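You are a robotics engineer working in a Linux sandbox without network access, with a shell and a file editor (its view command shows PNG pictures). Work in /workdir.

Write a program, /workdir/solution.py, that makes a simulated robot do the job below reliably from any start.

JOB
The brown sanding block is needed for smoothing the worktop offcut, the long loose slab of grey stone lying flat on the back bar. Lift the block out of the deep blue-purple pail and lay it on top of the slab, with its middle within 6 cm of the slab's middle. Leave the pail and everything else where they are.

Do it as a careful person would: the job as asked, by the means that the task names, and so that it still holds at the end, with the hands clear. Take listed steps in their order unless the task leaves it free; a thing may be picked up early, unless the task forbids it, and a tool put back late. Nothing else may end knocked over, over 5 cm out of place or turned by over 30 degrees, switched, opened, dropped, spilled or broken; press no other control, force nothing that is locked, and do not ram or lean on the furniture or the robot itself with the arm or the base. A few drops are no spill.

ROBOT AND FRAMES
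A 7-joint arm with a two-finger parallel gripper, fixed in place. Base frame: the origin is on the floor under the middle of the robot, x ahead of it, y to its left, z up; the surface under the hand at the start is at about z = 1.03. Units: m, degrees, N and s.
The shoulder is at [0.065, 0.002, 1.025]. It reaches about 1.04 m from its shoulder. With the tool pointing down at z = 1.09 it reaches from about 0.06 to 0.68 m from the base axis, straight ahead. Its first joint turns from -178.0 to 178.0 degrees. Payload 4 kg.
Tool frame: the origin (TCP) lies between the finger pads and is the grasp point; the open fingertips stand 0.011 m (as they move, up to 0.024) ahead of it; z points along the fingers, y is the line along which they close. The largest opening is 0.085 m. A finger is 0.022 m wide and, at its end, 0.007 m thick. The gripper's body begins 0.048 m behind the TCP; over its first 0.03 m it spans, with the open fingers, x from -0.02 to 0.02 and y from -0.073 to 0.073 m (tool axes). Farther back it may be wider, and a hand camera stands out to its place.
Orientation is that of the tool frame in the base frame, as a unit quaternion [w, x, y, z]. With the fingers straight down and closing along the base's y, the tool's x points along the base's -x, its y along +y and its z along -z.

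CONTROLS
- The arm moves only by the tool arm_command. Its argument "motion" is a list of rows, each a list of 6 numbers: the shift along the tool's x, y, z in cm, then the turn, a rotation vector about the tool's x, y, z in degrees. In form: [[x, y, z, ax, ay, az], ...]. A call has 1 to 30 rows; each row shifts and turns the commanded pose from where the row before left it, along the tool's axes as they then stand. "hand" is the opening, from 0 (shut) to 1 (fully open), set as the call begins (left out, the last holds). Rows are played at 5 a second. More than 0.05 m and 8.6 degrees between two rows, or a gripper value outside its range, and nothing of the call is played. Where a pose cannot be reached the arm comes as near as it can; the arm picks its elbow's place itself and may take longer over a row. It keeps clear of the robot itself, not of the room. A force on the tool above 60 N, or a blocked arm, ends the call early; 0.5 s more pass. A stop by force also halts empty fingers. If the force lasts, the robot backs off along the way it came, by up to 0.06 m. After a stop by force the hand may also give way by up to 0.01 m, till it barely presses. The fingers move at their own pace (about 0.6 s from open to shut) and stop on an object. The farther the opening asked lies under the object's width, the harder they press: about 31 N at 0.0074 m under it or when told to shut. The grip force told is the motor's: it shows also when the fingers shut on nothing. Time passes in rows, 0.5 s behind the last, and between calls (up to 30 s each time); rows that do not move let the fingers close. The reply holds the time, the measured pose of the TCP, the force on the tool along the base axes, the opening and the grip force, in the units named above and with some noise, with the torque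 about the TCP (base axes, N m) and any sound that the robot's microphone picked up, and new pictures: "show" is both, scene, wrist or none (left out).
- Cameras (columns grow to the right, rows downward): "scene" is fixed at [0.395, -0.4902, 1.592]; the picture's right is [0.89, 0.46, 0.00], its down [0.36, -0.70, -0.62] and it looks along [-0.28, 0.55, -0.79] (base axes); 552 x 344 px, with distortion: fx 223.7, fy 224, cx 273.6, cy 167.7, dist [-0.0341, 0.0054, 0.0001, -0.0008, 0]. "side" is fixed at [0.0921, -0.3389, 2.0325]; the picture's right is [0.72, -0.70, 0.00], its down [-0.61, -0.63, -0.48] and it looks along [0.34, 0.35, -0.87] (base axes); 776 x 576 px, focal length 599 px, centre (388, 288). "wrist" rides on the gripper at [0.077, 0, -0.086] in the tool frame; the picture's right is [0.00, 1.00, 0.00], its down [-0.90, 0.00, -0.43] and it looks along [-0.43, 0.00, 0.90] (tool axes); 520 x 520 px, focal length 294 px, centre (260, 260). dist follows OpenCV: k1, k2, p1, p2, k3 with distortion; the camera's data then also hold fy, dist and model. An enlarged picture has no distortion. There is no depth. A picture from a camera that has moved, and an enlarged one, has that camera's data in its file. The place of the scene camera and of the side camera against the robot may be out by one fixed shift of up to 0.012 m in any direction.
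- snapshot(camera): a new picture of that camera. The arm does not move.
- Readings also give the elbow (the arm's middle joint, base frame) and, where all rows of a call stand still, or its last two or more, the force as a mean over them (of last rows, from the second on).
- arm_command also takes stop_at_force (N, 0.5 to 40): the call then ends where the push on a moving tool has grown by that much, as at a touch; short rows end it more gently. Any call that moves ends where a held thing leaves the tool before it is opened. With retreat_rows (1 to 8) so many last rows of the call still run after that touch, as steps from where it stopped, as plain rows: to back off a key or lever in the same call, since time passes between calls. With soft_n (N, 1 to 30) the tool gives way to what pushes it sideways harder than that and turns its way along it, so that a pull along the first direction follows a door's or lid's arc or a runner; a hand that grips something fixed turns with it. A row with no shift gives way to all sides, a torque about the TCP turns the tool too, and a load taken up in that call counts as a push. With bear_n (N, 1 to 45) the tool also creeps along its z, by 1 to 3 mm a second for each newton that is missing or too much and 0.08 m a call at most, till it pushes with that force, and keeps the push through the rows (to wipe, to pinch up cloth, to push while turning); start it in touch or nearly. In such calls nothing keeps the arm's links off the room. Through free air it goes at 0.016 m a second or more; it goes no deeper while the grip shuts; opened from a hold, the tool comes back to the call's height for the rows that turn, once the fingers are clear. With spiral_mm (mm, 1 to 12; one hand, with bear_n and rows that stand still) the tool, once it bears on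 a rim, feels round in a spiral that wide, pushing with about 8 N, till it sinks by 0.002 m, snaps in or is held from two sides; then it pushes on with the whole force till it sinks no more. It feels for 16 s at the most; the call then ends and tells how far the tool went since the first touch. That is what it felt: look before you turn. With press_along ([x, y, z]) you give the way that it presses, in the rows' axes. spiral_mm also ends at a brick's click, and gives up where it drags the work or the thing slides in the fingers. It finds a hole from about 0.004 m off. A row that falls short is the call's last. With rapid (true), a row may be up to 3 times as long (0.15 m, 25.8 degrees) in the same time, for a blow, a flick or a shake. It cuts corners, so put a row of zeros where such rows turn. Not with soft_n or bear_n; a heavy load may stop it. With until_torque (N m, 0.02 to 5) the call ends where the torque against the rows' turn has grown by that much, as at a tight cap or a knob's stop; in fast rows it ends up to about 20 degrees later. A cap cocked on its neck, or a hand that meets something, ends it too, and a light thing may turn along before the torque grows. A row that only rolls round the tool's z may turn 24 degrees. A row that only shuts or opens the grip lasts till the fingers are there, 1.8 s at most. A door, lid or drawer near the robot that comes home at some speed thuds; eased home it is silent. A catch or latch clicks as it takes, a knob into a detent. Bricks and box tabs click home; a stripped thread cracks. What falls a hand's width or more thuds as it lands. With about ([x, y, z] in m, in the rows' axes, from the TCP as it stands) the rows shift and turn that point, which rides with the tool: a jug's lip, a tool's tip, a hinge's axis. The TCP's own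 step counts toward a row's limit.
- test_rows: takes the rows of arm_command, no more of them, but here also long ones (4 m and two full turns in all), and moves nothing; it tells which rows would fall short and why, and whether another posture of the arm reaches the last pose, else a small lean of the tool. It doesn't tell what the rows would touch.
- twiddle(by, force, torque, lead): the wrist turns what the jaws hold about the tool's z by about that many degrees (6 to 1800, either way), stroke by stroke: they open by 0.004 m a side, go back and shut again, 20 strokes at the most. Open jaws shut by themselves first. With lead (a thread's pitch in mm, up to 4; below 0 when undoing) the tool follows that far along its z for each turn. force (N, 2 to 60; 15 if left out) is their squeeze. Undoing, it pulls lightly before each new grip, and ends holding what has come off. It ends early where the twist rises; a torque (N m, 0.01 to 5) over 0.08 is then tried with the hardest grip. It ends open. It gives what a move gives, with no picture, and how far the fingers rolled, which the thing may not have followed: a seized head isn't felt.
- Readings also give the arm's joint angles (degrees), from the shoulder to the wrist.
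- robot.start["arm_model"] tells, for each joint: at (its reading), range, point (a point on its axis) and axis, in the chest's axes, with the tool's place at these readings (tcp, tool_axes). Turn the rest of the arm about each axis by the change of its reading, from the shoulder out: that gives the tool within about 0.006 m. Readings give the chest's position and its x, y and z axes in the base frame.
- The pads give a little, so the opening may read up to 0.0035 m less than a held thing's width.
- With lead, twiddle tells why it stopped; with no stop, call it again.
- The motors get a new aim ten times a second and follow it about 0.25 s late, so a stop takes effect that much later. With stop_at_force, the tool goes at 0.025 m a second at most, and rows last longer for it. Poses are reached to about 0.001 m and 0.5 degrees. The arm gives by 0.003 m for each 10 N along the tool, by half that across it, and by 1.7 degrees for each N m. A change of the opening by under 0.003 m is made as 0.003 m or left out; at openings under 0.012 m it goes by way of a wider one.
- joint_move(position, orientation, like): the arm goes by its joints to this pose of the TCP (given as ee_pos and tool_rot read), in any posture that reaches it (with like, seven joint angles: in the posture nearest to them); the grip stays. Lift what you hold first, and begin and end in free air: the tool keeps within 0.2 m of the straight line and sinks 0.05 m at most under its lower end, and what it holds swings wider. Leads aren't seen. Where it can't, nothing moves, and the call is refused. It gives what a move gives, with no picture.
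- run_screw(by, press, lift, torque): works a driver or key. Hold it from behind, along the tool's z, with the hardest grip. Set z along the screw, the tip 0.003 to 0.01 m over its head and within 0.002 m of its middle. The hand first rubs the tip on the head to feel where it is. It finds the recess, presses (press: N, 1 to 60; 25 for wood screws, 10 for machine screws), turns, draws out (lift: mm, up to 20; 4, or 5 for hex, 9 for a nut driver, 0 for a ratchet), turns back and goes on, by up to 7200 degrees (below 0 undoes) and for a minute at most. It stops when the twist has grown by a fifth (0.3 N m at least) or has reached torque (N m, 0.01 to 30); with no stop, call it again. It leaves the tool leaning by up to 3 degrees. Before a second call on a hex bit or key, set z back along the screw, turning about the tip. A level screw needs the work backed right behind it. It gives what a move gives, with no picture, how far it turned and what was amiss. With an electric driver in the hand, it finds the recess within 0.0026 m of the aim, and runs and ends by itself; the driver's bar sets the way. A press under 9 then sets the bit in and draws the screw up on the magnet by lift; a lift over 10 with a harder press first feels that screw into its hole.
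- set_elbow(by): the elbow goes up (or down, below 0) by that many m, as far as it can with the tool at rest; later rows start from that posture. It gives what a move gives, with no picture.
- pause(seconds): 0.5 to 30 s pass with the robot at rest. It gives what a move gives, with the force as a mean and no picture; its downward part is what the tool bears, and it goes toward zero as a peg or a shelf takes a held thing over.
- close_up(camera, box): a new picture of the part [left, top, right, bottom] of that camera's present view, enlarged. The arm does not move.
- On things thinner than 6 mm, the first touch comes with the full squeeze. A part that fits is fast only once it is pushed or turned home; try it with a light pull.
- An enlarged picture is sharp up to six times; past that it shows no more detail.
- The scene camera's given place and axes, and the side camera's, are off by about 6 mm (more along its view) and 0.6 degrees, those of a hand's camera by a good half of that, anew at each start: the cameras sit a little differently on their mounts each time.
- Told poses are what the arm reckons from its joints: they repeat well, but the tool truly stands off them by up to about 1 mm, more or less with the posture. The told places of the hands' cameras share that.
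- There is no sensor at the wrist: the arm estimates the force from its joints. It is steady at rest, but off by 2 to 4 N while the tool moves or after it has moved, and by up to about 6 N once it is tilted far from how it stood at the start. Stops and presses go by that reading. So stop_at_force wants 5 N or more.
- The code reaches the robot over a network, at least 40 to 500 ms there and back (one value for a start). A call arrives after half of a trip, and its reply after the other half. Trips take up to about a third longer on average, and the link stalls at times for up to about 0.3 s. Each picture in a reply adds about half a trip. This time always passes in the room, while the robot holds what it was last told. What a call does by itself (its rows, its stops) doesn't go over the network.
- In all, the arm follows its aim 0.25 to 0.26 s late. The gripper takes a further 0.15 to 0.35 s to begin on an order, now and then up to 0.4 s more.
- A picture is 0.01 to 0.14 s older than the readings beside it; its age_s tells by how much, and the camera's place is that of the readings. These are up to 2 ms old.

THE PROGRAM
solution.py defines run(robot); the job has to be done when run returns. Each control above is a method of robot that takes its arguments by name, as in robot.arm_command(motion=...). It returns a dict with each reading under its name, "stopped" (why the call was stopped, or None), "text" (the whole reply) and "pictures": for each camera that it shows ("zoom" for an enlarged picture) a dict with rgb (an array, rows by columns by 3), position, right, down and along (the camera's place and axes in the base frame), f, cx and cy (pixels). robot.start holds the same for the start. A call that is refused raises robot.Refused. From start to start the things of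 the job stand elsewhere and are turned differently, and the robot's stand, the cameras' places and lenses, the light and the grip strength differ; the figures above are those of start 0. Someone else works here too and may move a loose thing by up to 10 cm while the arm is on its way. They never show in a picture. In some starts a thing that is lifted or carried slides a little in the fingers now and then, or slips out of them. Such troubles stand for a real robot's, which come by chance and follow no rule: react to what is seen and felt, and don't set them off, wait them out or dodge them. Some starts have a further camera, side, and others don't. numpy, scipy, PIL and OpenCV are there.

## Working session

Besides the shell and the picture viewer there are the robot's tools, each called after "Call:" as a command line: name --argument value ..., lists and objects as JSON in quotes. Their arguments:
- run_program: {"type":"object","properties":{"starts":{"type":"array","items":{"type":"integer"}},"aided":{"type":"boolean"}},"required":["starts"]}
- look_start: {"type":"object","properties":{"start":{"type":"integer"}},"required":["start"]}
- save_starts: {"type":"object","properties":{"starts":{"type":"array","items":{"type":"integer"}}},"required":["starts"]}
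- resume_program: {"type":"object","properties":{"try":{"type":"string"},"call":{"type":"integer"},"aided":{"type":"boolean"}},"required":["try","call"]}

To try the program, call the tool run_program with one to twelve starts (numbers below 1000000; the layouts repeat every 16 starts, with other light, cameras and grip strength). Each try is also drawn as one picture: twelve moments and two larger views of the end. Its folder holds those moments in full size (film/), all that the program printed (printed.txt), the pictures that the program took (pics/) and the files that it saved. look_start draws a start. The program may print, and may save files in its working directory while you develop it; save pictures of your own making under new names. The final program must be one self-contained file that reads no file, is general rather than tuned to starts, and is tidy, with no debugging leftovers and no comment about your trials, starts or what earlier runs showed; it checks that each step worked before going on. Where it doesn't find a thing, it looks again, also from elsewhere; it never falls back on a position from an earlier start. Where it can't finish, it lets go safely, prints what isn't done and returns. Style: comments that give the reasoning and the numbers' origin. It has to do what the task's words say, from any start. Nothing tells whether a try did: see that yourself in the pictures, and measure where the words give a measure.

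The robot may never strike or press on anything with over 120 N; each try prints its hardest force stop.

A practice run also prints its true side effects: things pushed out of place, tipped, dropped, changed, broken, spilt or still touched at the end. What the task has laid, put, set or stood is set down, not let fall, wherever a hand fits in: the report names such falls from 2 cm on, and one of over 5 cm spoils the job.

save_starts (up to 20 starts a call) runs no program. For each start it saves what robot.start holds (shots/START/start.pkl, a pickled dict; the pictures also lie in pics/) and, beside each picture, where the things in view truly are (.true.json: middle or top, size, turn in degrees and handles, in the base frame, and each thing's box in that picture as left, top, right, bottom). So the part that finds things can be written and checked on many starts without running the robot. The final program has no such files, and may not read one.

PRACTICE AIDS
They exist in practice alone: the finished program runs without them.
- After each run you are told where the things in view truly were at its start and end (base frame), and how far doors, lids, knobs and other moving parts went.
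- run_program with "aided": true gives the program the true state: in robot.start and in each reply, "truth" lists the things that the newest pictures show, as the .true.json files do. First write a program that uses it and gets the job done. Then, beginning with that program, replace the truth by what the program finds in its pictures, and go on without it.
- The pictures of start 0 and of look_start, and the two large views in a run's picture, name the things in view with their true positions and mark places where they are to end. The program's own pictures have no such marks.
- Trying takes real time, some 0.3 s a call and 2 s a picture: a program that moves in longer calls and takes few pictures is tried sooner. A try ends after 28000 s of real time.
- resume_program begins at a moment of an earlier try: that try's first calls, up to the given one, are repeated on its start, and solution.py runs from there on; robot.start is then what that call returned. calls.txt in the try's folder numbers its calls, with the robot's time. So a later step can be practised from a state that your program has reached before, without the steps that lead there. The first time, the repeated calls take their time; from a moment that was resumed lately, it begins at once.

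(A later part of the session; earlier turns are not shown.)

View /workdir/my/m_scene.png

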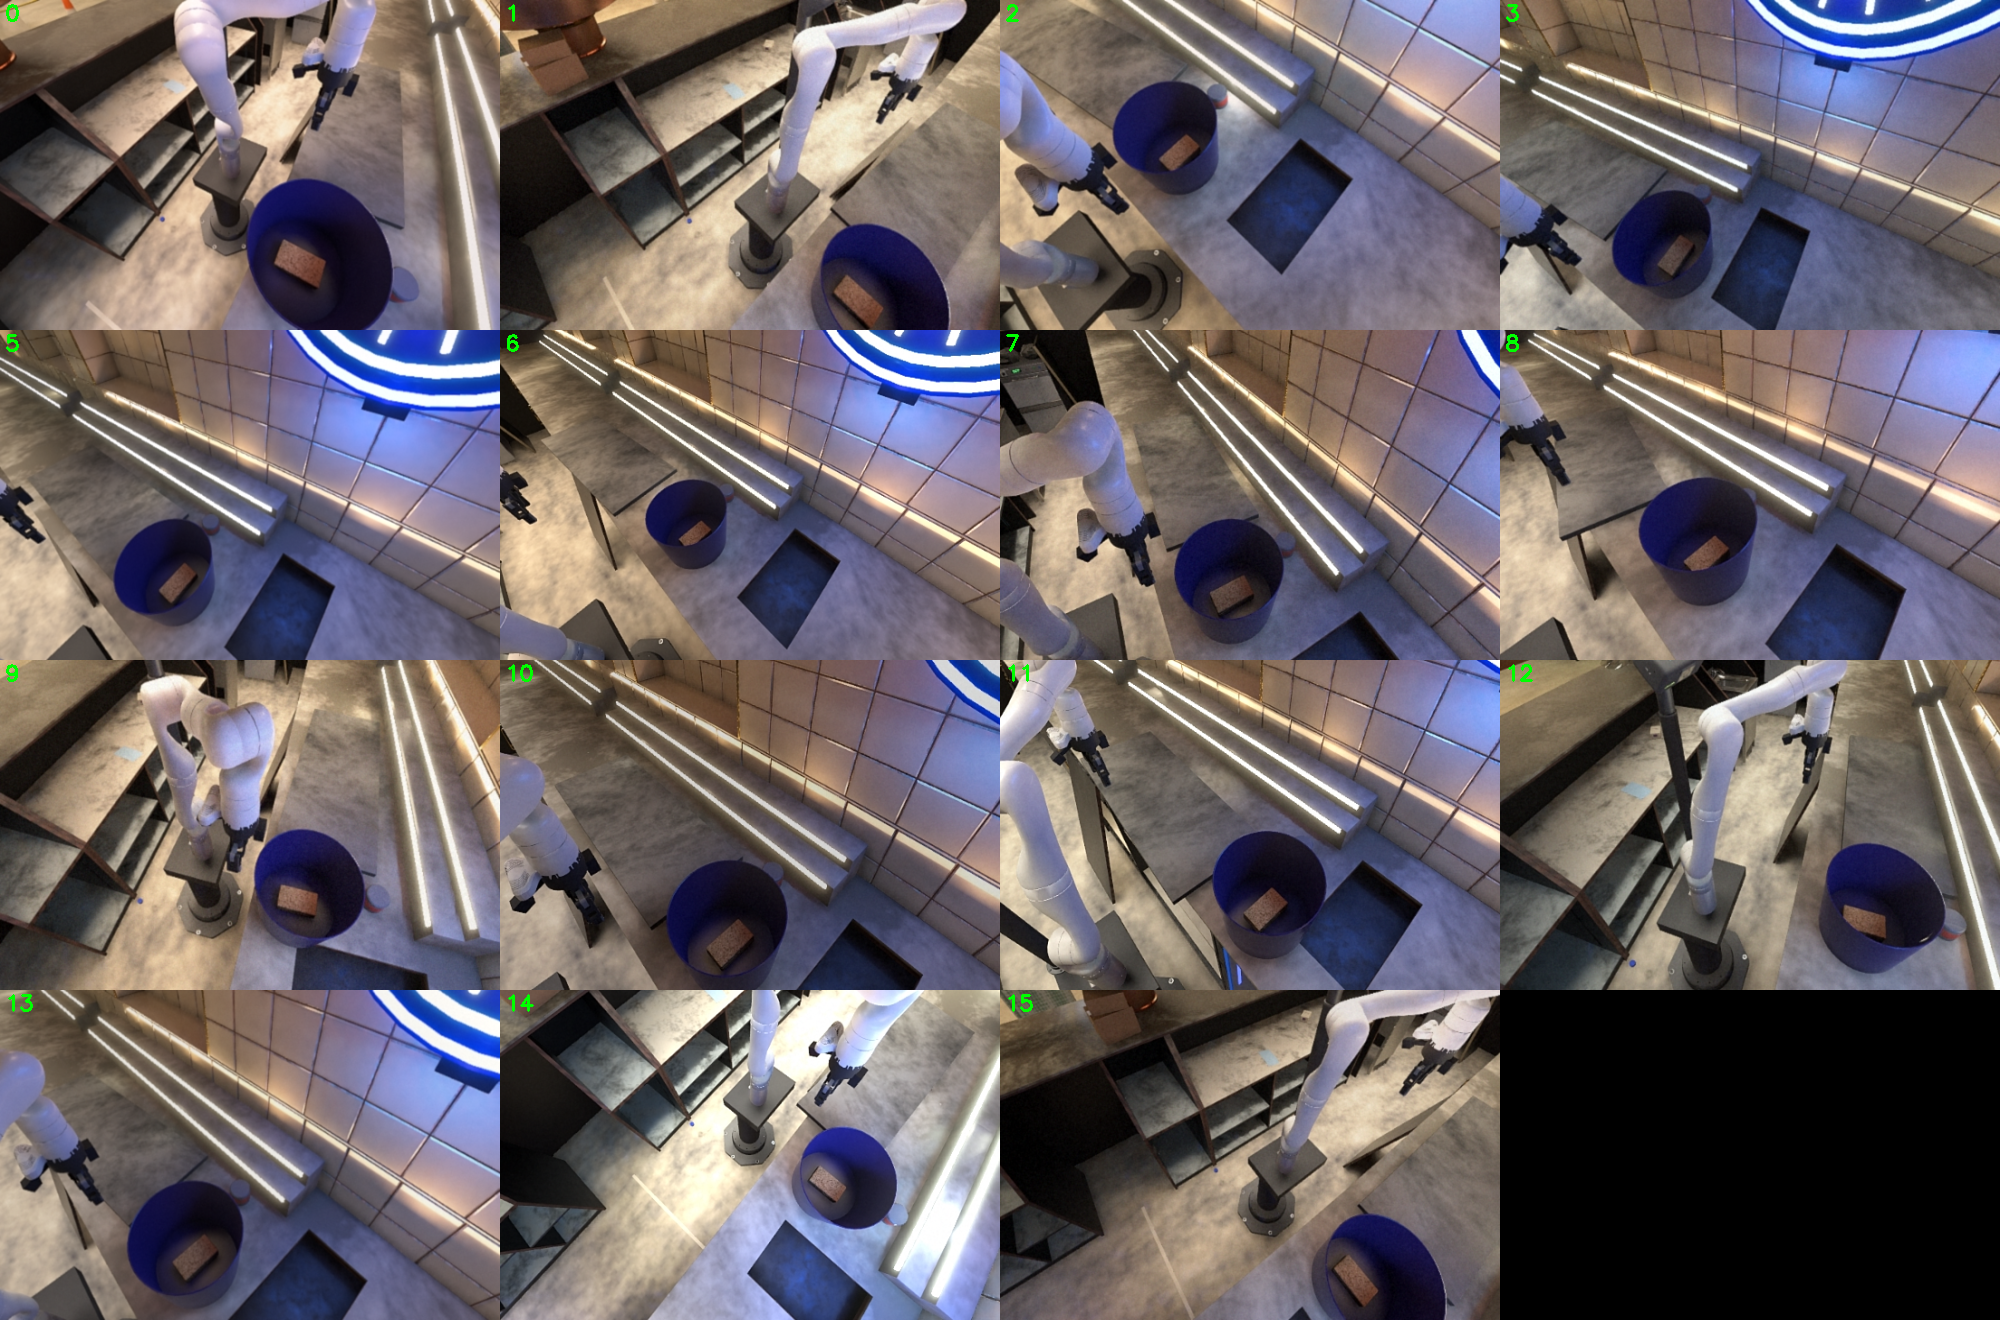

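View /workdir/my/m_side.png

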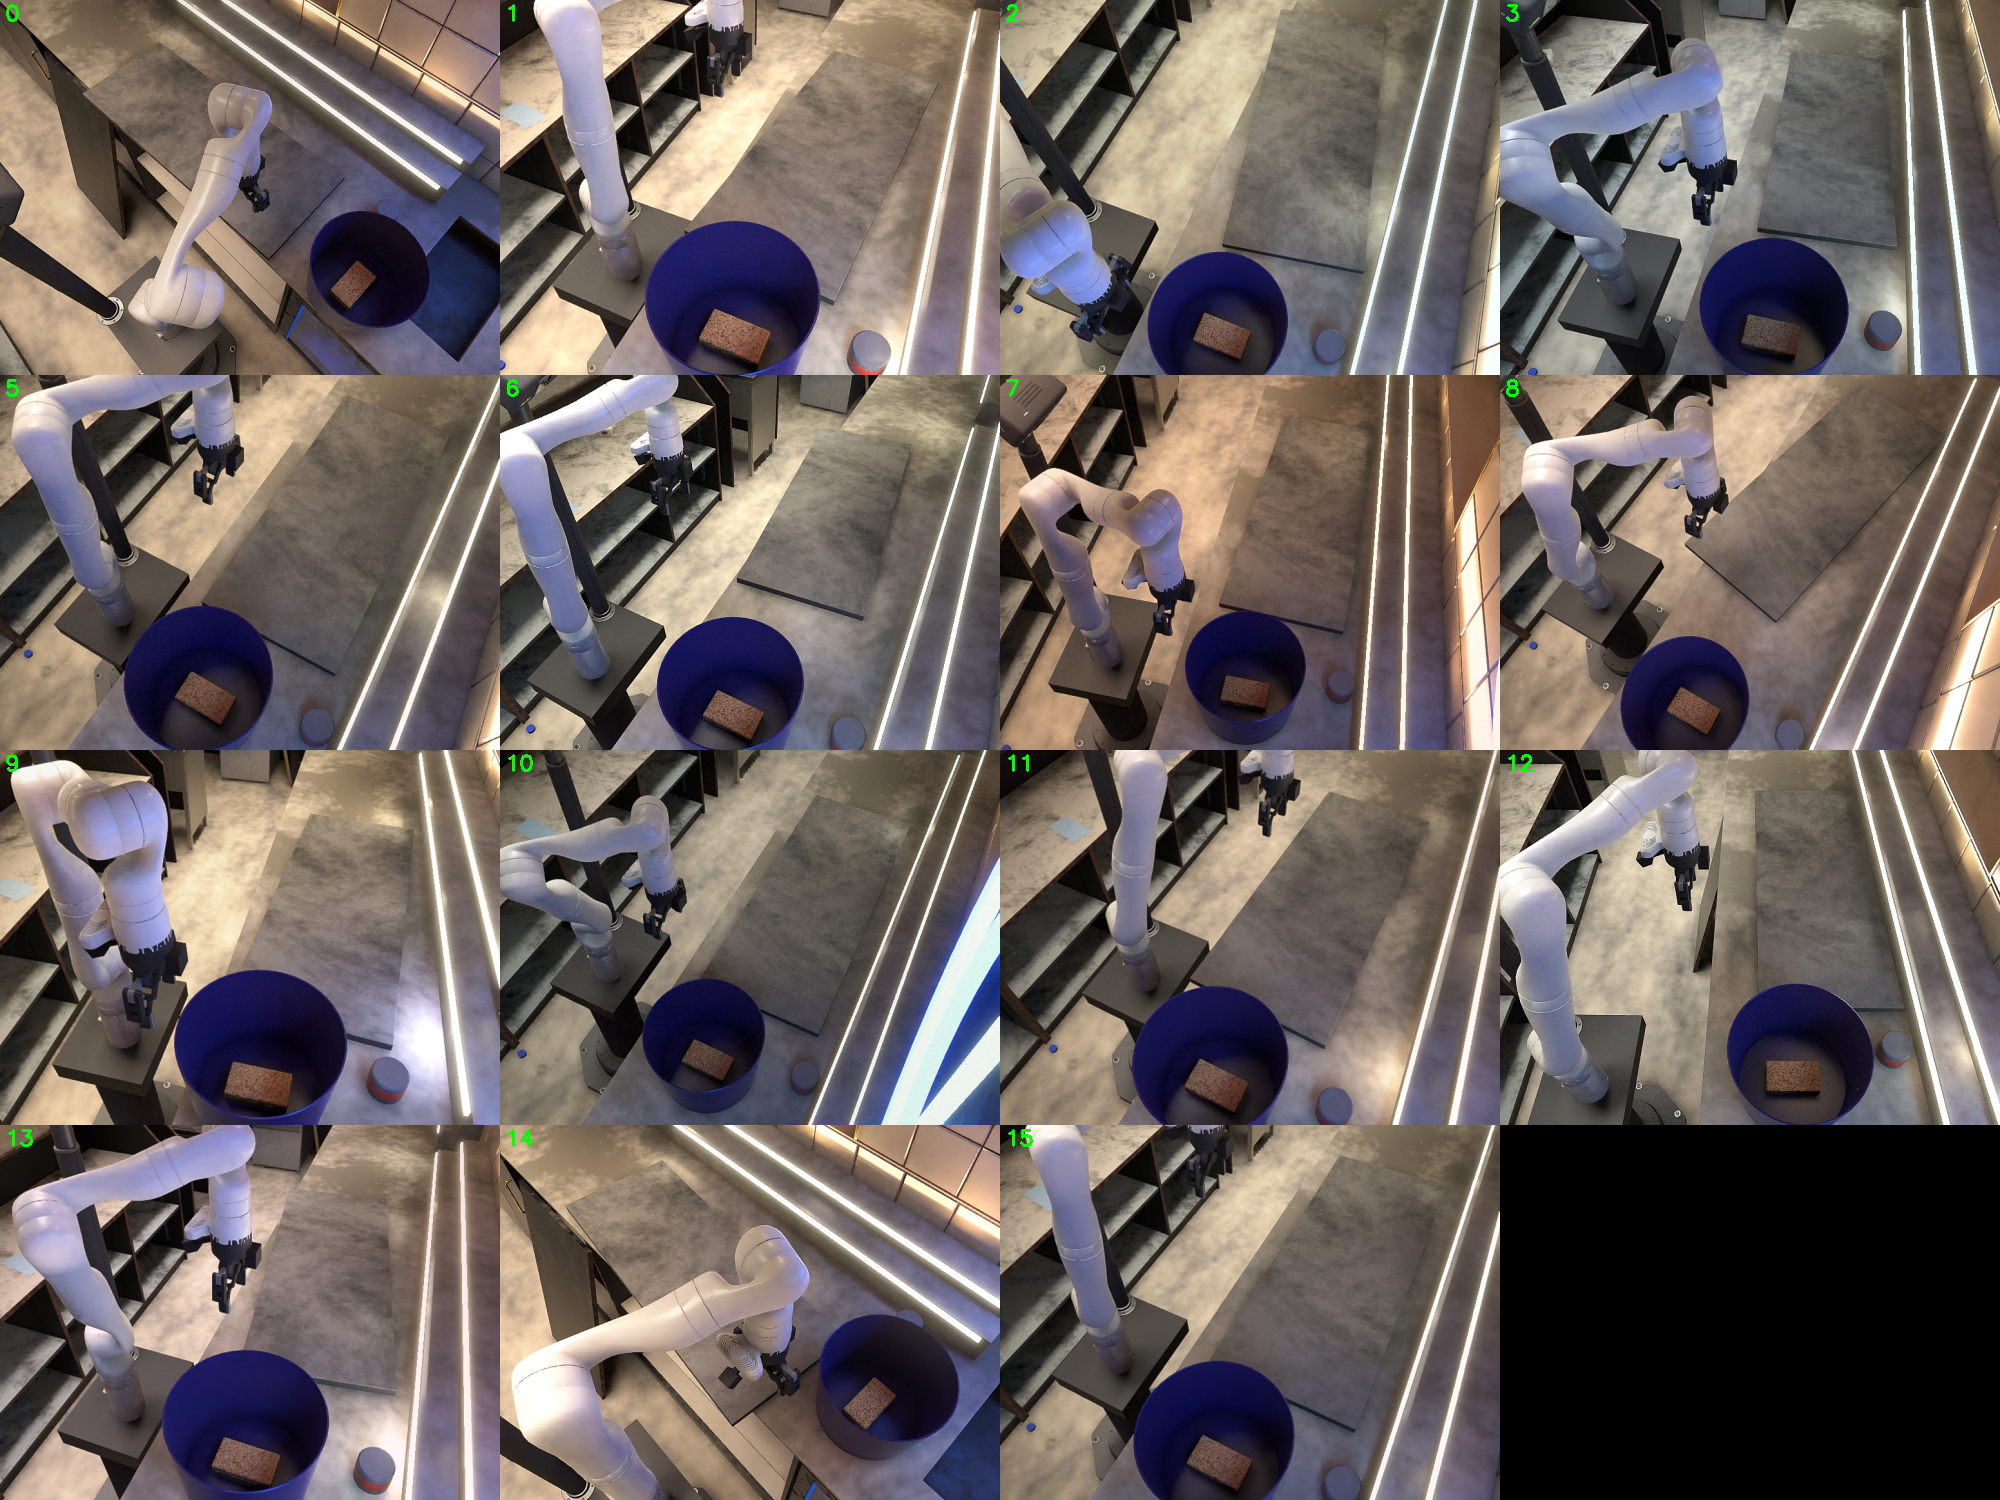

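View /workdir/my/m_wrist.png

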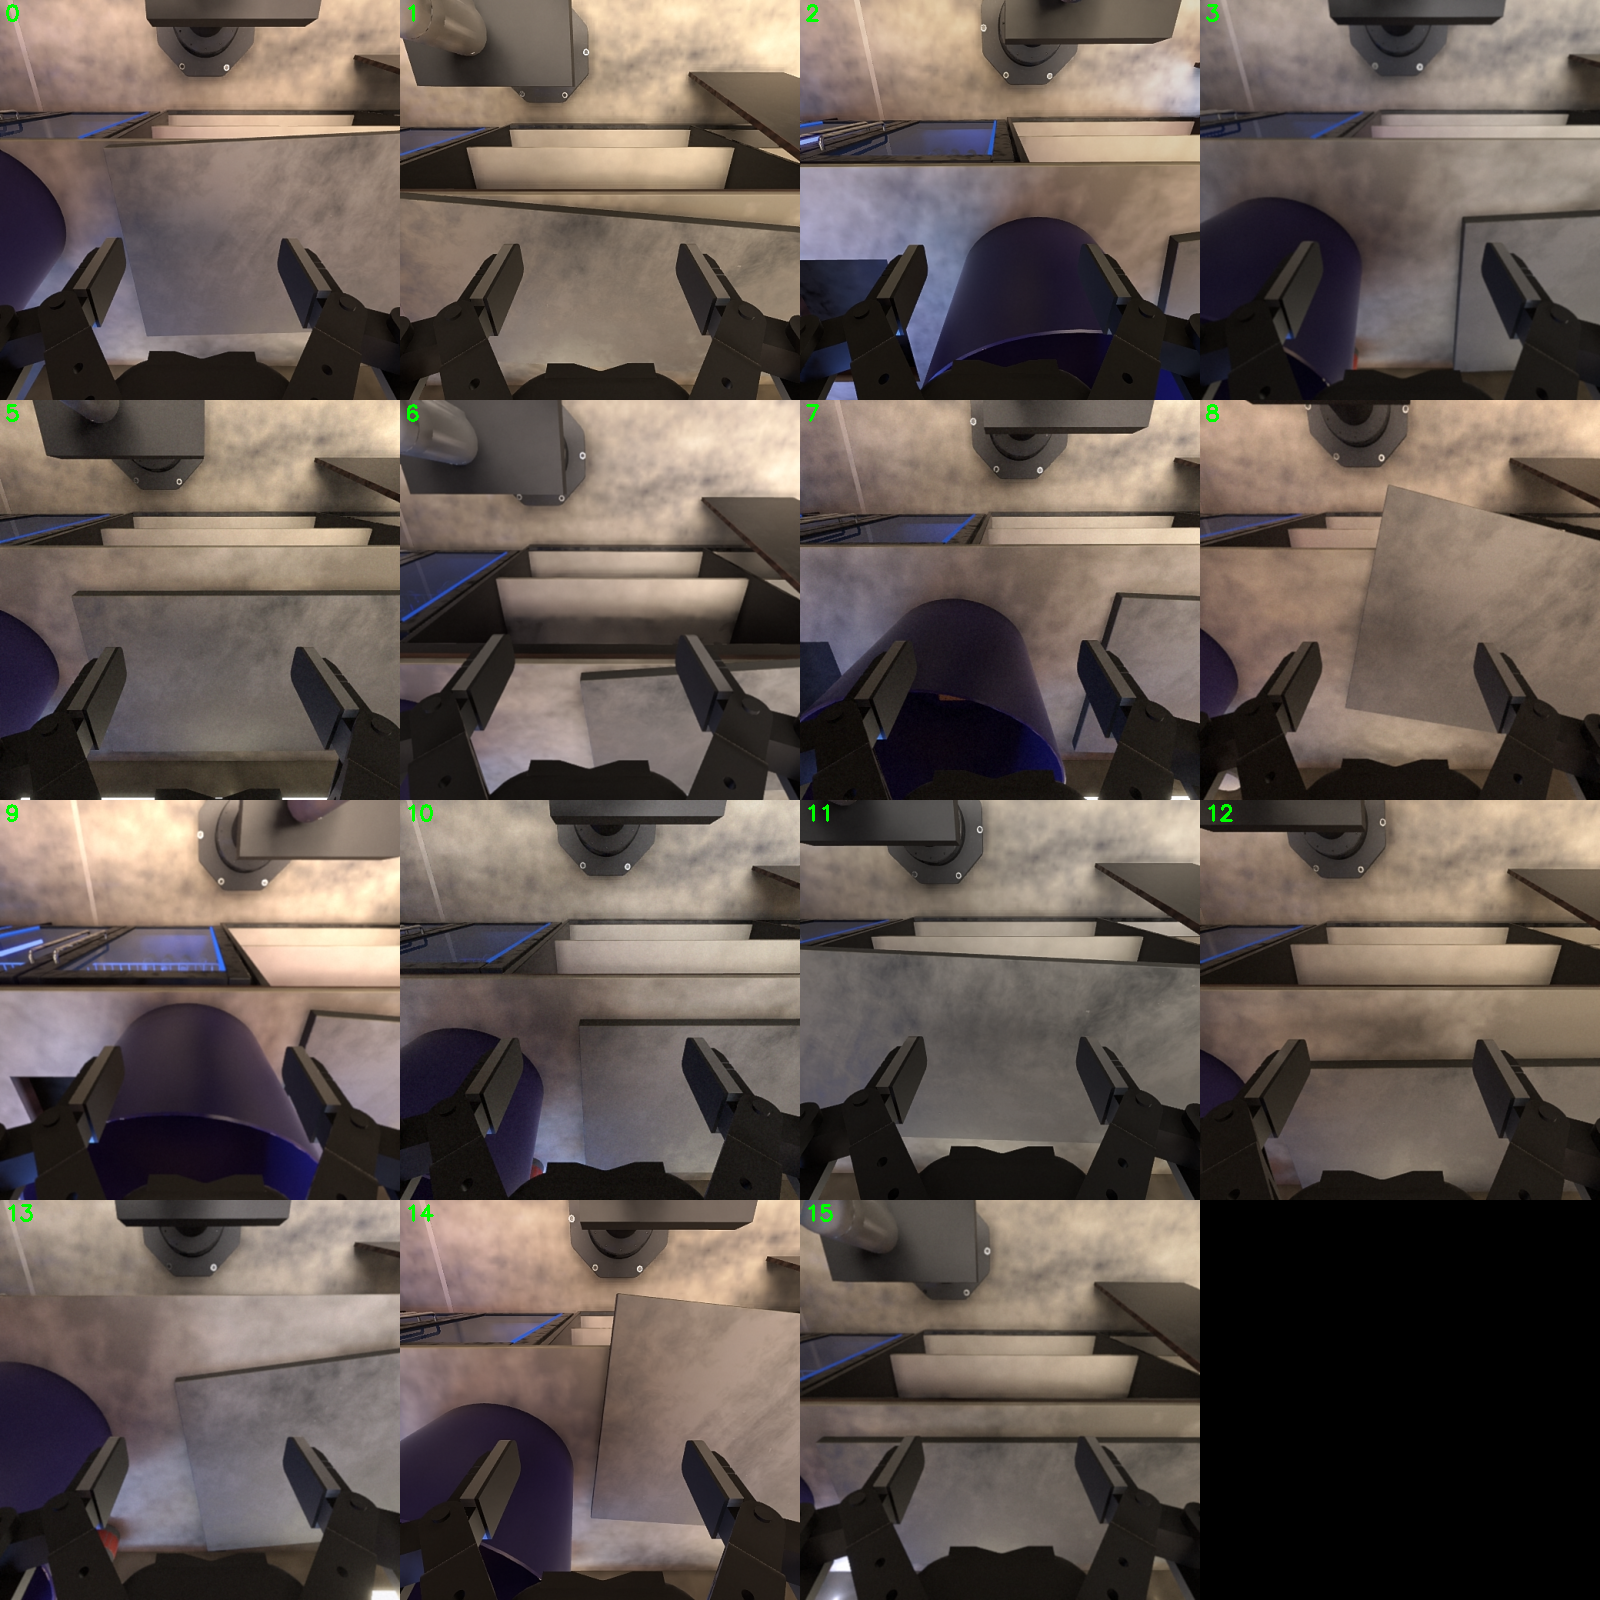

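```bash
cd /workdir; cat > base.py <<'E'
import numpy as np, cv2, pickle
from scipy.spatial.transform import Rotation as Rot, Slerp
SH=np.array([0.06,0,1.025])
def pose(r):
    w,x,y,z=r['tool_rot']; return np.array(r['ee_pos']),Rot.from_quat([x,y,z,w])
def quat(R):
    x,y,z,w=R.as_quat(); return [float(w),float(x),float(y),float(z)]
def orient(head,tilt):
    # tool x toward heading, fingers leaning toward heading by tilt
    return Rot.from_euler('z',head,degrees=True)*Rot.from_euler('x',180,degrees=True)*Rot.from_euler('y',tilt,degrees=True)
def rows(p0,R0,way,step=0.04,turn=7.5):
    out=[]
    for p1,R1 in way:
        p1=np.array(p1,float)
        rv=(R0.inv()*R1).as_rotvec()
        n=int(max(1,np.ceil(np.linalg.norm(p1-p0)/step),np.ceil(np.degrees(np.linalg.norm(rv))/turn)))
        for i in range(n):
            Ri=R0*Rot.from_rotvec(rv*i/n)
            out.append([float(v) for v in np.r_[Ri.inv().apply((p1-p0)/n)*100,np.degrees(rv/n)]])
        p0,R0=p1,R1
    return out
def go(robot,r,way,**k):
    rr=rows(*pose(r),way)
    for i in range(0,len(rr),30): r=robot.arm_command(motion=rr[i:i+30],**k)
    return r
def proj(c,P):
    d=np.array(P)-c['position']; z=d@c['along']
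    return c['cx']+c['f']*(d@c['right'])/z, c['cy']+c['f']*(d@c['down'])/z
E
cat base.py > solution.py; cat >> solution.py <<'E'
def run(robot):
    r=robot.start
    p,R=pose(r)
    def zoom():
        for cam,h in (('side',110),('scene',60)):
            u,v=proj(robot.start['pictures'][cam],pose(r)[0]+[0,0,0.09])
            try: z=robot.close_up(camera=cam,box=[int(u-h),int(v-h),int(u+h),int(v+h)]); print(z['text'][:300]); print({k:(v if k!='rgb' else v.shape) for k,v in z['pictures']['zoom'].items()})
            except robot.Refused as e: print('refused',e)
    zoom()
    az=np.degrees(np.arctan2(p[1],p[0]-0.06))
    R1=Rot.from_rotvec(np.radians(25)*np.array([np.sin(np.radians(az)),-np.cos(np.radians(az)),0]))*R
    t=robot.test_rows(motion=rows(p,R,[(p+[0,0,0.11],R1)])); print(t)
    r=go(robot,r,[(p+[0,0,0.11],R1)]); print(r['text'])
    r=robot.joint_move(position=[0.45,0.1,1.35],orientation=quat(orient(15,30)),like=[15,0,0,60,0,90,0]); print(r['text']); print(r.keys())
    r=go(robot,r,[([0.5,0.2,1.2],orient(0,0))],show='both'); print(r['text'])
    zoom()
    r=go(robot,r,[([0.5,0.2,1.2],orient(90,0))],show='both'); print(r['text'])
    zoom()
    p,R=pose(r)
    t=robot.test_rows(motion=rows(p,R,[([0.55,0.7,1.1],orient(55,20))])); print(t)
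    t=robot.test_rows(motion=rows(p,R,[([0.55,0.7,1.1],orient(55,45))])); print(t)
    print(r.get('truth'))
E
```

```text
(no output)
```

Call:
run_program --starts '[3]' --aided true

```text
start 3: the program ran to its end; ended at 18 s after 13 calls; force stops 0; side effects: none; picture: runs/002_start3/film.png
truly, at the start (base frame, m): sanding block middle [0.54, -0.163, 1.049], turned 0.0 degrees; worktop offcut middle [0.599, 0.526, 1.04], turned 3.0 degrees; purple pail middle [0.54, -0.163, 1.12], turned 0.0 degrees; tape roll middle [0.76, -0.103, 1.056], turned 0.0 degrees
truly, at the end (base frame, m): sanding block middle [0.54, -0.163, 1.049], turned 0.0 degrees; worktop offcut middle [0.599, 0.526, 1.04], turned 3.0 degrees; purple pail middle [0.54, -0.163, 1.12], turned 0.0 degrees; tape roll middle [0.76, -0.103, 1.056], turned 0.0 degrees
 0.651 , -0.7445]), 'f': 1663.7, 'cx': 257.1, 'cy': 523.6, 'age_s': 0.077, 'rgb': (576, 776, 3)}
refused -4 is not a number from 0 to 552
{'stopped': None, 'text': 'would fall short: row 7, 8, 9, 10, 11, 12, 13 (row 7: joint 4 at its end (1 is at the shoulder); short by 0.019 m and 1.0 degrees; no clear posture reaches the last pose from here; it does with the tool turned by [25.0, -17.0, 0.0] degrees about the base axes)', 'would fall short': 'row 7, 8, 9, 10, 11, 12, 13 (row 7: joint 4 at its end (1 is at the shoulder); short by 0.019 m and 1.0 degrees; no clear posture reaches the last pose from here; it does with the tool turned by [25.0, -17.0, 0.0] degrees about the base axes)', 'truth': [{'name': 'sanding block', 'centre': [0.54, -0.163, 1.049], 'size': [0.11, 0.062, 0.03], 'yaw': 0.0, 'tilt': 0, 'foot_top_z': [1.034, 1.064]}, {'name': 'worktop offcut', 'centre': [0.599, 0.526, 1.04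], 'size': [0.34, 0.84, 0.02], 'yaw': 3.0, 'tilt': 0, 'foot_top_z': [1.03, 1.05]}, {'name': 'purple pail', 'centre': [0.54, -0.163, 1.12], 'size': [0.26, 0.247, 0.18], 'yaw': 0.0, 'tilt': 0, 'foot_top_z': [1.03, 1.21]}, {'name': 'tape roll', 'centre': [0.76, -0.103, 1.056], 'size': [0.066, 0.066, 0.053], 'yaw': 0.0, 'tilt': 0, 'foot_top_z': [1.03, 1.083]}], 'pictures': {}}
{'stopped': None, 'text': 'every row is in reach', 'every row is in reach': '', 'truth': [{'name': 'sanding block', 'centre': [0.54, -0.163, 1.049], 'size': [0.11, 0.062, 0.03], 'yaw': 0.0, 'tilt': 0, 'foot_top_z': [1.034, 1.064]}, {'name': 'worktop offcut', 'centre': [0.599, 0.526, 1.04], 'size': [0.34, 0.84, 0.02], 'yaw': 3.0, 'tilt': 0, 'foot_top_z': [1.03, 1.05]}, {'name': 'purple pail', 'centre': [0.54, -0.163, 1.12], 'size': [0.26, 0.247, 0.18], 'yaw': 0.0, 'tilt': 0, 'foot_top_z': [1.03, 1.21]}, {'name': 'tape roll', 'centre': [0.76, -0.103, 1.056], 'size': [0.066, 0.066, 0.053], 'yaw': 0.0, 'tilt': 0, 'foot_top_z': [1.03, 1.083]}], 'pictures': {}}
[{'name': 'sanding block', 'centre': [0.54, -0.163, 1.049], 'size': [0.11, 0.062, 0.03], 'yaw': 0.0, 'tilt': 0, 'foot_top_z': [1.034, 1.064]}, {'name': 'worktop offcut', 'centre': [0.599, 0.526, 1.04], 'size': [0.34, 0.84, 0.02], 'yaw': 3.0, 'tilt': 0, 'foot_top_z': [1.03, 1.05]}, {'name': 'purple pail', 'centre': [0.54, -0.163, 1.12], 'size': [0.26, 0.247, 0.18], 'yaw': 0.0, 'tilt': 0, 'foot_top_z': [1.03, 1.21]}, {'name': 'tape roll', 'centre': [0.76, -0.103, 1.056], 'size': [0.066, 0.066, 0.053], 'yaw': 0.0, 'tilt': 0, 'foot_top_z': [1.03, 1.083]}]
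```

```bash
cd /workdir; ls runs/002_start3 runs/002_start3/pics; cut -c1-700 runs/002_start3/printed.txt | head -80; cat runs/002_start3/calls.txt | cut -c1-200
```

```text
runs/002_start3:
calls.txt
film
film.png
pics
printed.txt
solution.py

runs/002_start3/pics:
000_scene.json
000_scene.png
000_side.json
000_side.png
000_wrist.json
000_wrist.png
001_zoom.json
001_zoom.png
006_scene.json
006_scene.png
006_wrist.json
006_wrist.png
007_zoom.json
007_zoom.png
008_scene.json
008_scene.png
008_wrist.json
008_wrist.png
009_zoom.json
009_zoom.png
2.62 times; it has an f, cx and cy of its own
{'position': array([ 0.5873, -0.5017,  1.8807]), 'right': array([0.975 , 0.2223, 0.    ]), 'down': array([ 0.1655, -0.7258, -0.6677]), 'along': array([-0.1484,  0.651 , -0.7445]), 'f': 1663.7, 'cx': 581.7, 'cy': 348.2, 'age_s': 0.088, 'rgb': (576, 776, 3)}
refused -22 is not a number from 0 to 552
{'stopped': None, 'text': 'every row is in reach', 'every row is in reach': '', 'truth': [{'name': 'sanding block', 'centre': [0.54, -0.163, 1.049], 'size': [0.11, 0.062, 0.03], 'yaw': 0.0, 'tilt': 0, 'foot_top_z': [1.034, 1.064]}, {'name': 'worktop offcut', 'centre': [0.599, 0.526, 1.04], 'size': [0.34, 0.84, 0.02], 'yaw': 3.0, 'tilt': 0, 'foot_top_z': [1.03, 1.05]}, {'name': 'purple pail', 'centre': [0.54, -0.163, 1.12], 'size': [0.26, 0.247, 0.18], 'yaw': 0.0, 'tilt': 0, 'foot_top_z': [1.03, 1.21]}, {'name': 'tape roll', 'centre': [0.76, -0.103, 1.056], 'size': [0.066, 0.066, 0.053], 'yaw': 0.0, 'tilt': 0, 'foot_top_z': [1.03, 1.083]}], 'pictures': {}}
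time: 2.4
ee_pos: [0.3762, 0.0124, 1.3313]
tool_rot: [0.219, -0.001, 0.976, 0.012]
contact_force: [0.3, 0.3, -0.7]
ft_torque: [0.13, -0.04, 0.0]
finger_gap: 0.0851
gripper_force: 0.1
joint angles: [87.5, -22.5, 38.4, 68.4, 33.3, 106.9, 147.4]
elbow: [0.0601, -0.1581, 1.4149]
joints allow a turn about the tool's z of: [350.0, -40.0]
chest position: [-0.0001, 0.0001, 1.0249]
chest axes: [[1.0, 0.0, 0.0], [0.0, 1.0, 0.0], [0.0, 0.0, 1.0]]
time: 10.7
ee_pos: [0.4499, 0.1003, 1.3501]
tool_rot: [-0.032, 0.958, 0.126, 0.257]
contact_force: [1.4, 3.1, -0.3]
ft_torque: [-0.25, 0.05, -0.28]
finger_gap: 0.0851
gripper_force: 0.0
joint angles: [19.9, -2.2, 5.5, 58.8, 0.0, 93.4, 0.6]
elbow: [0.048, -0.0101, 1.445]
chest position: [-0.0001, 0.0001, 1.0249]
chest axes: [[1.0, 0.0, 0.0], [0.0, 1.0, 0.0], [0.0, 0.0, 1.0]]
dict_keys(['stopped', 'text', 'time', 'ee_pos', 'tool_rot', 'contact_force', 'ft_torque', 'finger_gap', 'gripper_force', 'joint angles', 'elbow', 'chest position', 'chest axes', 'truth', 'pictures'])
time: 12.4
ee_pos: [0.4985, 0.2002, 1.2011]
tool_rot: [-0.001, 1.0, -0.001, 0.001]
contact_force: [-2.2, -0.9, 1.0]
ft_torque: [0.2, -0.47, 0.01]
finger_gap: 0.0851
gripper_force: 0.5
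joint angles: [23.4, 26.5, -2.1, 43.3, 1.0, 110.2, -25.0]
elbow: [0.234, 0.0691, 1.4018]
joints allow a turn about the tool's z of: [160.0, -220.0]
chest position: [-0.0003, 0.0001, 1.0249]
chest axes: [[1.0, 0.0, 0.0002], [0.0, 1.0, 0.0], [-0.0002, 0.0, 1.0]]
2.62 times; it has an f, cx and cy of its own
{'position': array([ 0.5873, -0.5017,  1.8807]), 'right': array([0.975 , 0.2223, 0.    ]), 'down': array([ 0.1655, -0.7258, -0.6677]), 'along': array([-0.1484,  0.651 , -0.7445]), 'f': 1663.7, 'cx': 262.3, 'cy': 528.9, 'age_s': 0.097, 'rgb': (576, 776, 3)}
refused -5 is not a number from 0 to 552
time: 16.5
ee_pos: [0.5009, 0.2, 1.1993]
tool_rot: [0.001, 0.707, 0.708, -0.001]
contact_force: [-0.1, 0.9, -0.2]
ft_torque: [-0.11, -0.14, -0.06]
finger_gap: 0.0851
gripper_force: 0.1
joint angles: [16.0, 27.9, -19.2, 42.7, 9.5, 110.5, 60.3]
elbow: [0.2491, 0.0481, 1.398]
joints allow a turn about the tool's z of: [250.0, -120.0]
chest position: [-0.0001, 0.0001, 1.0249]
chest axes: [[1.0, 0.0, 0.0], [0.0, 1.0, 0.0], [0.0, 0.0, 1.0]]
2.62 times; it has an f, cx and cy of its own
{'position': array([ 0.5873, -0.5017,  1.8807]), 'right': array([0.975 , 0.2223, 0.    ]), 'down': array([ 0.1655, -0.7258, -0.6677]), 'along': array([-0.1484,  0.651 , -0.7445]), 'f': 1663.7, 'cx': 257.1, 'cy': 523.6, 'age_s': 0.077, 'rgb': (576, 776, 3)}
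refused -4 is not a number from 0 to 552
{'stopped': None, 'text': 'would fall short: row 7, 8, 9, 10, 11, 12, 13 (row 7: joint 4 at its end (1 is at the shoulder); short by 0.019 m and 1.0 degrees; no clear posture reaches the last pose from here; it does with the tool turned by [25.0, -17.0, 0.0] degrees about the base axes)', 'would fall short': 'row 7, 8, 9, 10, 11, 12, 13 (row 7: joint 4 at its end (1 is at the shoulder); short by 0.019 m and 1.0 degrees; no clear posture reaches the last pose from here; it does with the tool turned by [25.0, -17.0, 0.0] degrees about the base axes)', 'truth': [{'name': 'sanding block', 'centre': [0.54, -0.163, 1.049], 'size': [0.11, 0.062, 0.03], 'yaw': 0.0, 'tilt': 0, 'foot_top_z': [1.034, 1
{'stopped': None, 'text': 'every row is in reach', 'every row is in reach': '', 'truth': [{'name': 'sanding block', 'centre': [0.54, -0.163, 1.049], 'size': [0.11, 0.062, 0.03], 'yaw': 0.0, 'tilt': 0, 'foot_top_z': [1.034, 1.064]}, {'name': 'worktop offcut', 'centre': [0.599, 0.526, 1.04], 'size': [0.34, 0.84, 0.02], 'yaw': 3.0, 'tilt': 0, 'foot_top_z': [1.03, 1.05]}, {'name': 'purple pail', 'centre': [0.54, -0.163, 1.12], 'size': [0.26, 0.247, 0.18], 'yaw': 0.0, 'tilt': 0, 'foot_top_z': [1.03, 1.21]}, {'name': 'tape roll', 'centre': [0.76, -0.103, 1.056], 'size': [0.066, 0.066, 0.053], 'yaw': 0.0, 'tilt': 0, 'foot_top_z': [1.03, 1.083]}], 'pictures': {}}
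[{'name': 'sanding block', 'centre': [0.54, -0.163, 1.049], 'size': [0.11, 0.062, 0.03], 'yaw': 0.0, 'tilt': 0, 'foot_top_z': [1.034, 1.064]}, {'name': 'worktop offcut', 'centre': [0.599, 0.526, 1.04], 'size': [0.34, 0.84, 0.02], 'yaw': 3.0, 'tilt': 0, 'foot_top_z': [1.03, 1.05]}, {'name': 'purple pail', 'centre': [0.54, -0.163, 1.12], 'size': [0.26, 0.247, 0.18], 'yaw': 0.0, 'tilt': 0, 'foot_top_z': [1.03, 1.21]}, {'name': 'tape roll', 'centre': [0.76, -0.103, 1.056], 'size': [0.066, 0.066, 0.053], 'yaw': 0.0, 'tilt': 0, 'foot_top_z': [1.03, 1.083]}]
1 0.1 s close_up
2 0.7 s test_rows
3 2.4 s arm_command
4 10.7 s joint_move
5 12.4 s arm_command
6 12.8 s close_up
7 16.5 s arm_command
8 17.1 s close_up
9 17.6 s test_rows
10 17.8 s test_rows
```

View /workdir/runs/002_start3/film.png

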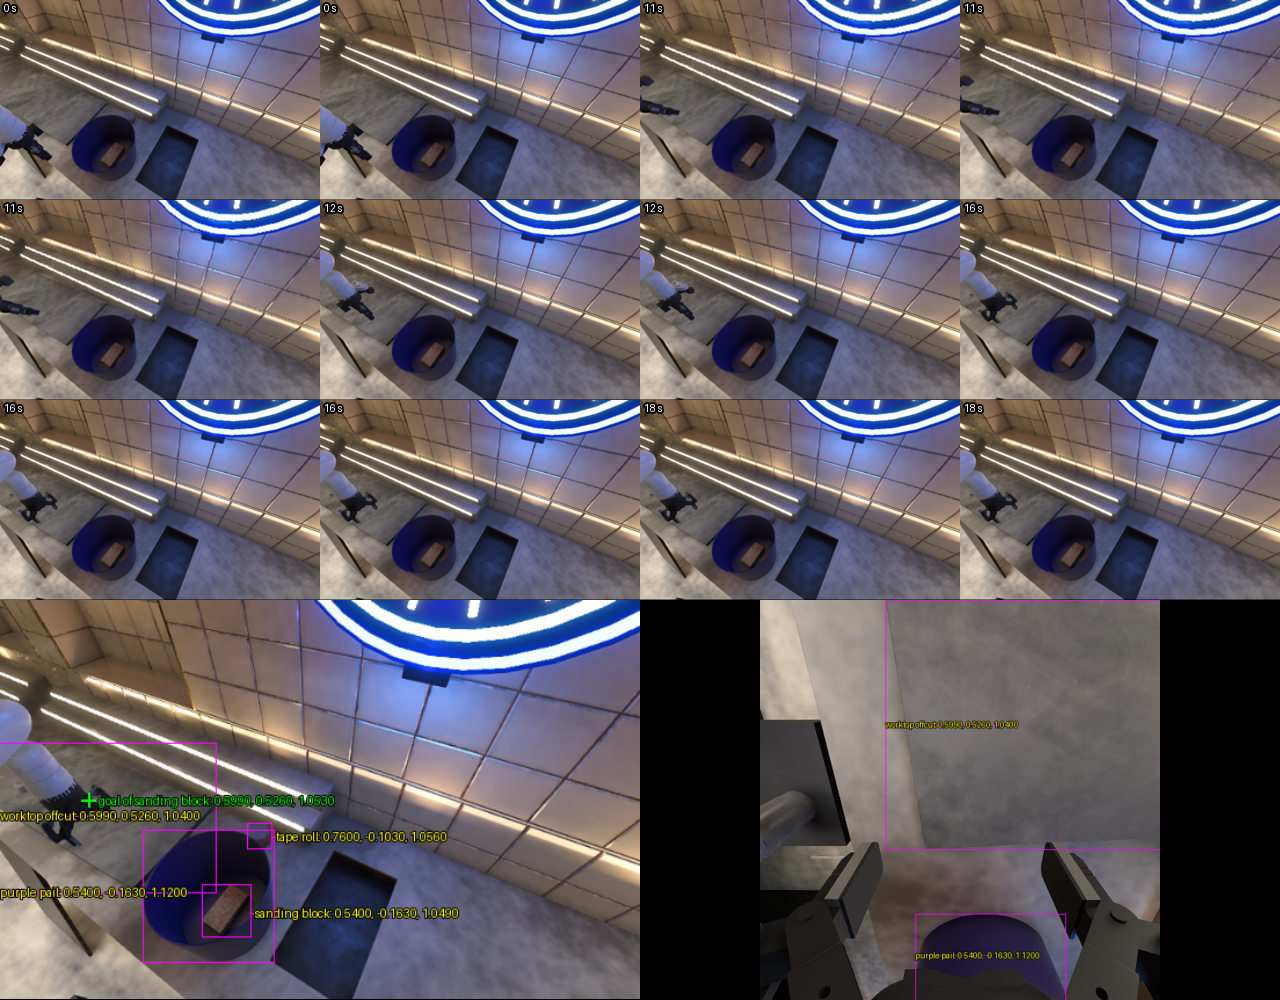

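```bash
cd /workdir; cat > hand.py <<'E'
from base import *
import json
def load(f):
    c={k:(np.array(v) if isinstance(v,list) else v) for k,v in json.load(open(f+'.json')).items()}
    c['rgb']=cv2.imread(f+'.png')[:,:,::-1].copy(); return c
if __name__=='__main__':
  ims=[]
  for f,p,R,ax in (('007',[0.4985,0.2002,1.2011],orient(0,0),0),('009',[0.5009,0.2,1.1993],orient(90,0),1)):
    c=load(f'runs/002_start3/pics/{f}_zoom'); im=(255*(c['rgb'][:,:,::-1]/255.)**0.6).astype(np.uint8).copy()
    for a in np.arange(-0.1,0.121,0.02):
        e=np.zeros(3); e[ax]=a
        u=proj(c,p+R.apply(e+[0,0,0.02])); v=proj(c,p+R.apply(e+[0,0,-0.24]))
        cv2.line(im,tuple(map(int,u)),tuple(map(int,v)),(0,255,0),1); cv2.putText(im,f'{a*100:.0f}',tuple(map(int,u)),0,0.4,(0,255,255),1)
    for z in np.arange(-0.24,0.021,0.02):
        e=np.zeros(3); e[ax]=0.12
        u=proj(c,p+R.apply(e+[0,0,z])); v=proj(c,p+R.apply(-e+[0,0,z]))
        cv2.line(im,tuple(map(int,u)),tuple(map(int,v)),(0,255,0),1); cv2.putText(im,f'{z*100:.0f}',tuple(map(int,u)),0,0.4,(0,255,255),1)
    ims.append(im)
  cv2.imwrite('my/hand.png',np.hstack(ims))
E
python3 hand.py
```

```text
(no output)
```

View /workdir/my/hand.png

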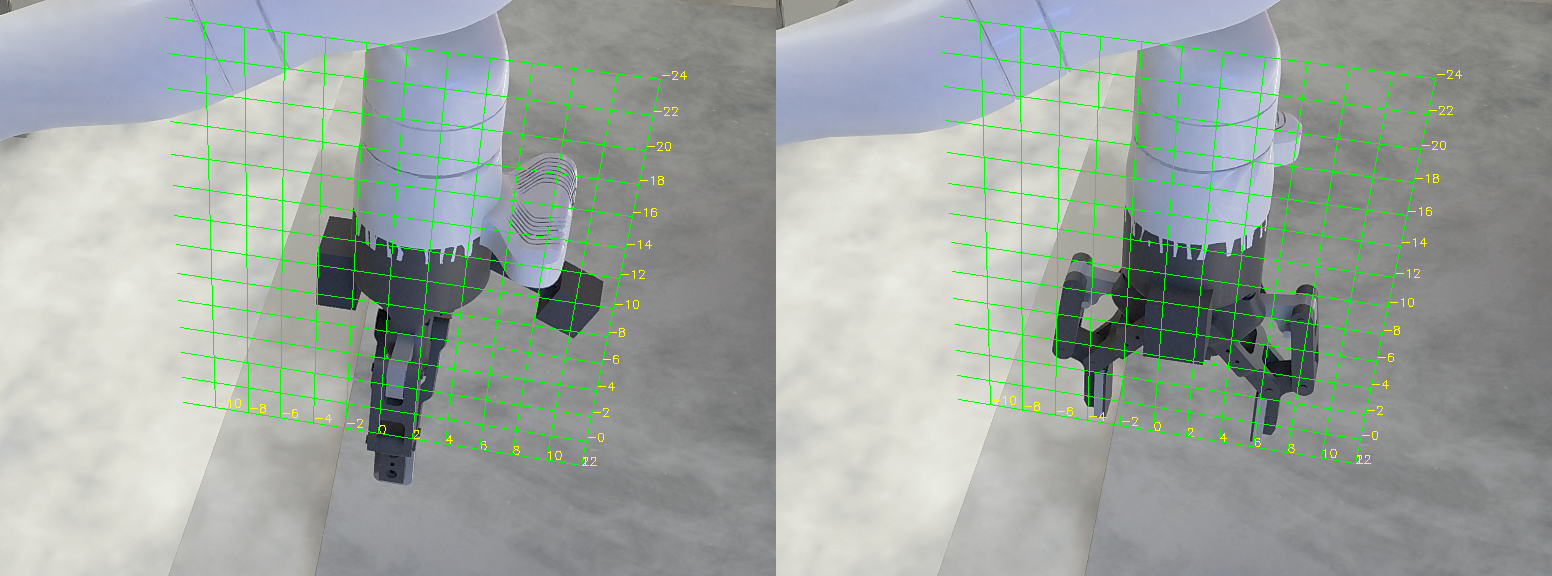

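```bash
cd /workdir; cat base.py > solution.py; cat >> solution.py <<'E'
def ring(az,r,z,tilt):
    a=np.radians(az); return (np.array([0.06+r*np.cos(a),r*np.sin(a),z]),orient(az,tilt))
def run(robot):
    r=robot.start
    T={t['name']:t for t in r['truth']}
    p,R=pose(r)
    az=np.degrees(np.arctan2(p[1],p[0]-0.06))
    R1=Rot.from_rotvec(np.radians(25)*np.array([np.sin(np.radians(az)),-np.cos(np.radians(az)),0]))*R
    r=go(robot,r,[([p[0],p[1],1.33],R1)])
    q,Q=ring(15,.30,1.43,35)
    r=robot.joint_move(position=list(q),orientation=quat(Q),like=[15,-10,0,50,0,105,0])
    def show(r):
        T.update({t['name']:t for t in r['truth']}); print(r['time'],r['stopped'],r['ee_pos'],r['joint angles'],r['contact_force'])
    show(r)
    r=robot.snapshot(camera='wrist'); print(r.keys()); r=robot.pause(seconds=0.5)
    for w in [ring(50,.36,1.45,45),ring(60,.62,1.38,52),ring(-25,.30,1.43,35)]:
        r=go(robot,r,[w],show='wrist'); show(r)
    b=np.array(T['sanding block']['centre'])
    r=go(robot,r,[([b[0]-0.03,b[1],1.30],orient(0,28))],show='wrist'); show(r)
    import json
    json.dump(T,open('truth.json','w'))
E
```

```text
(no output)
```

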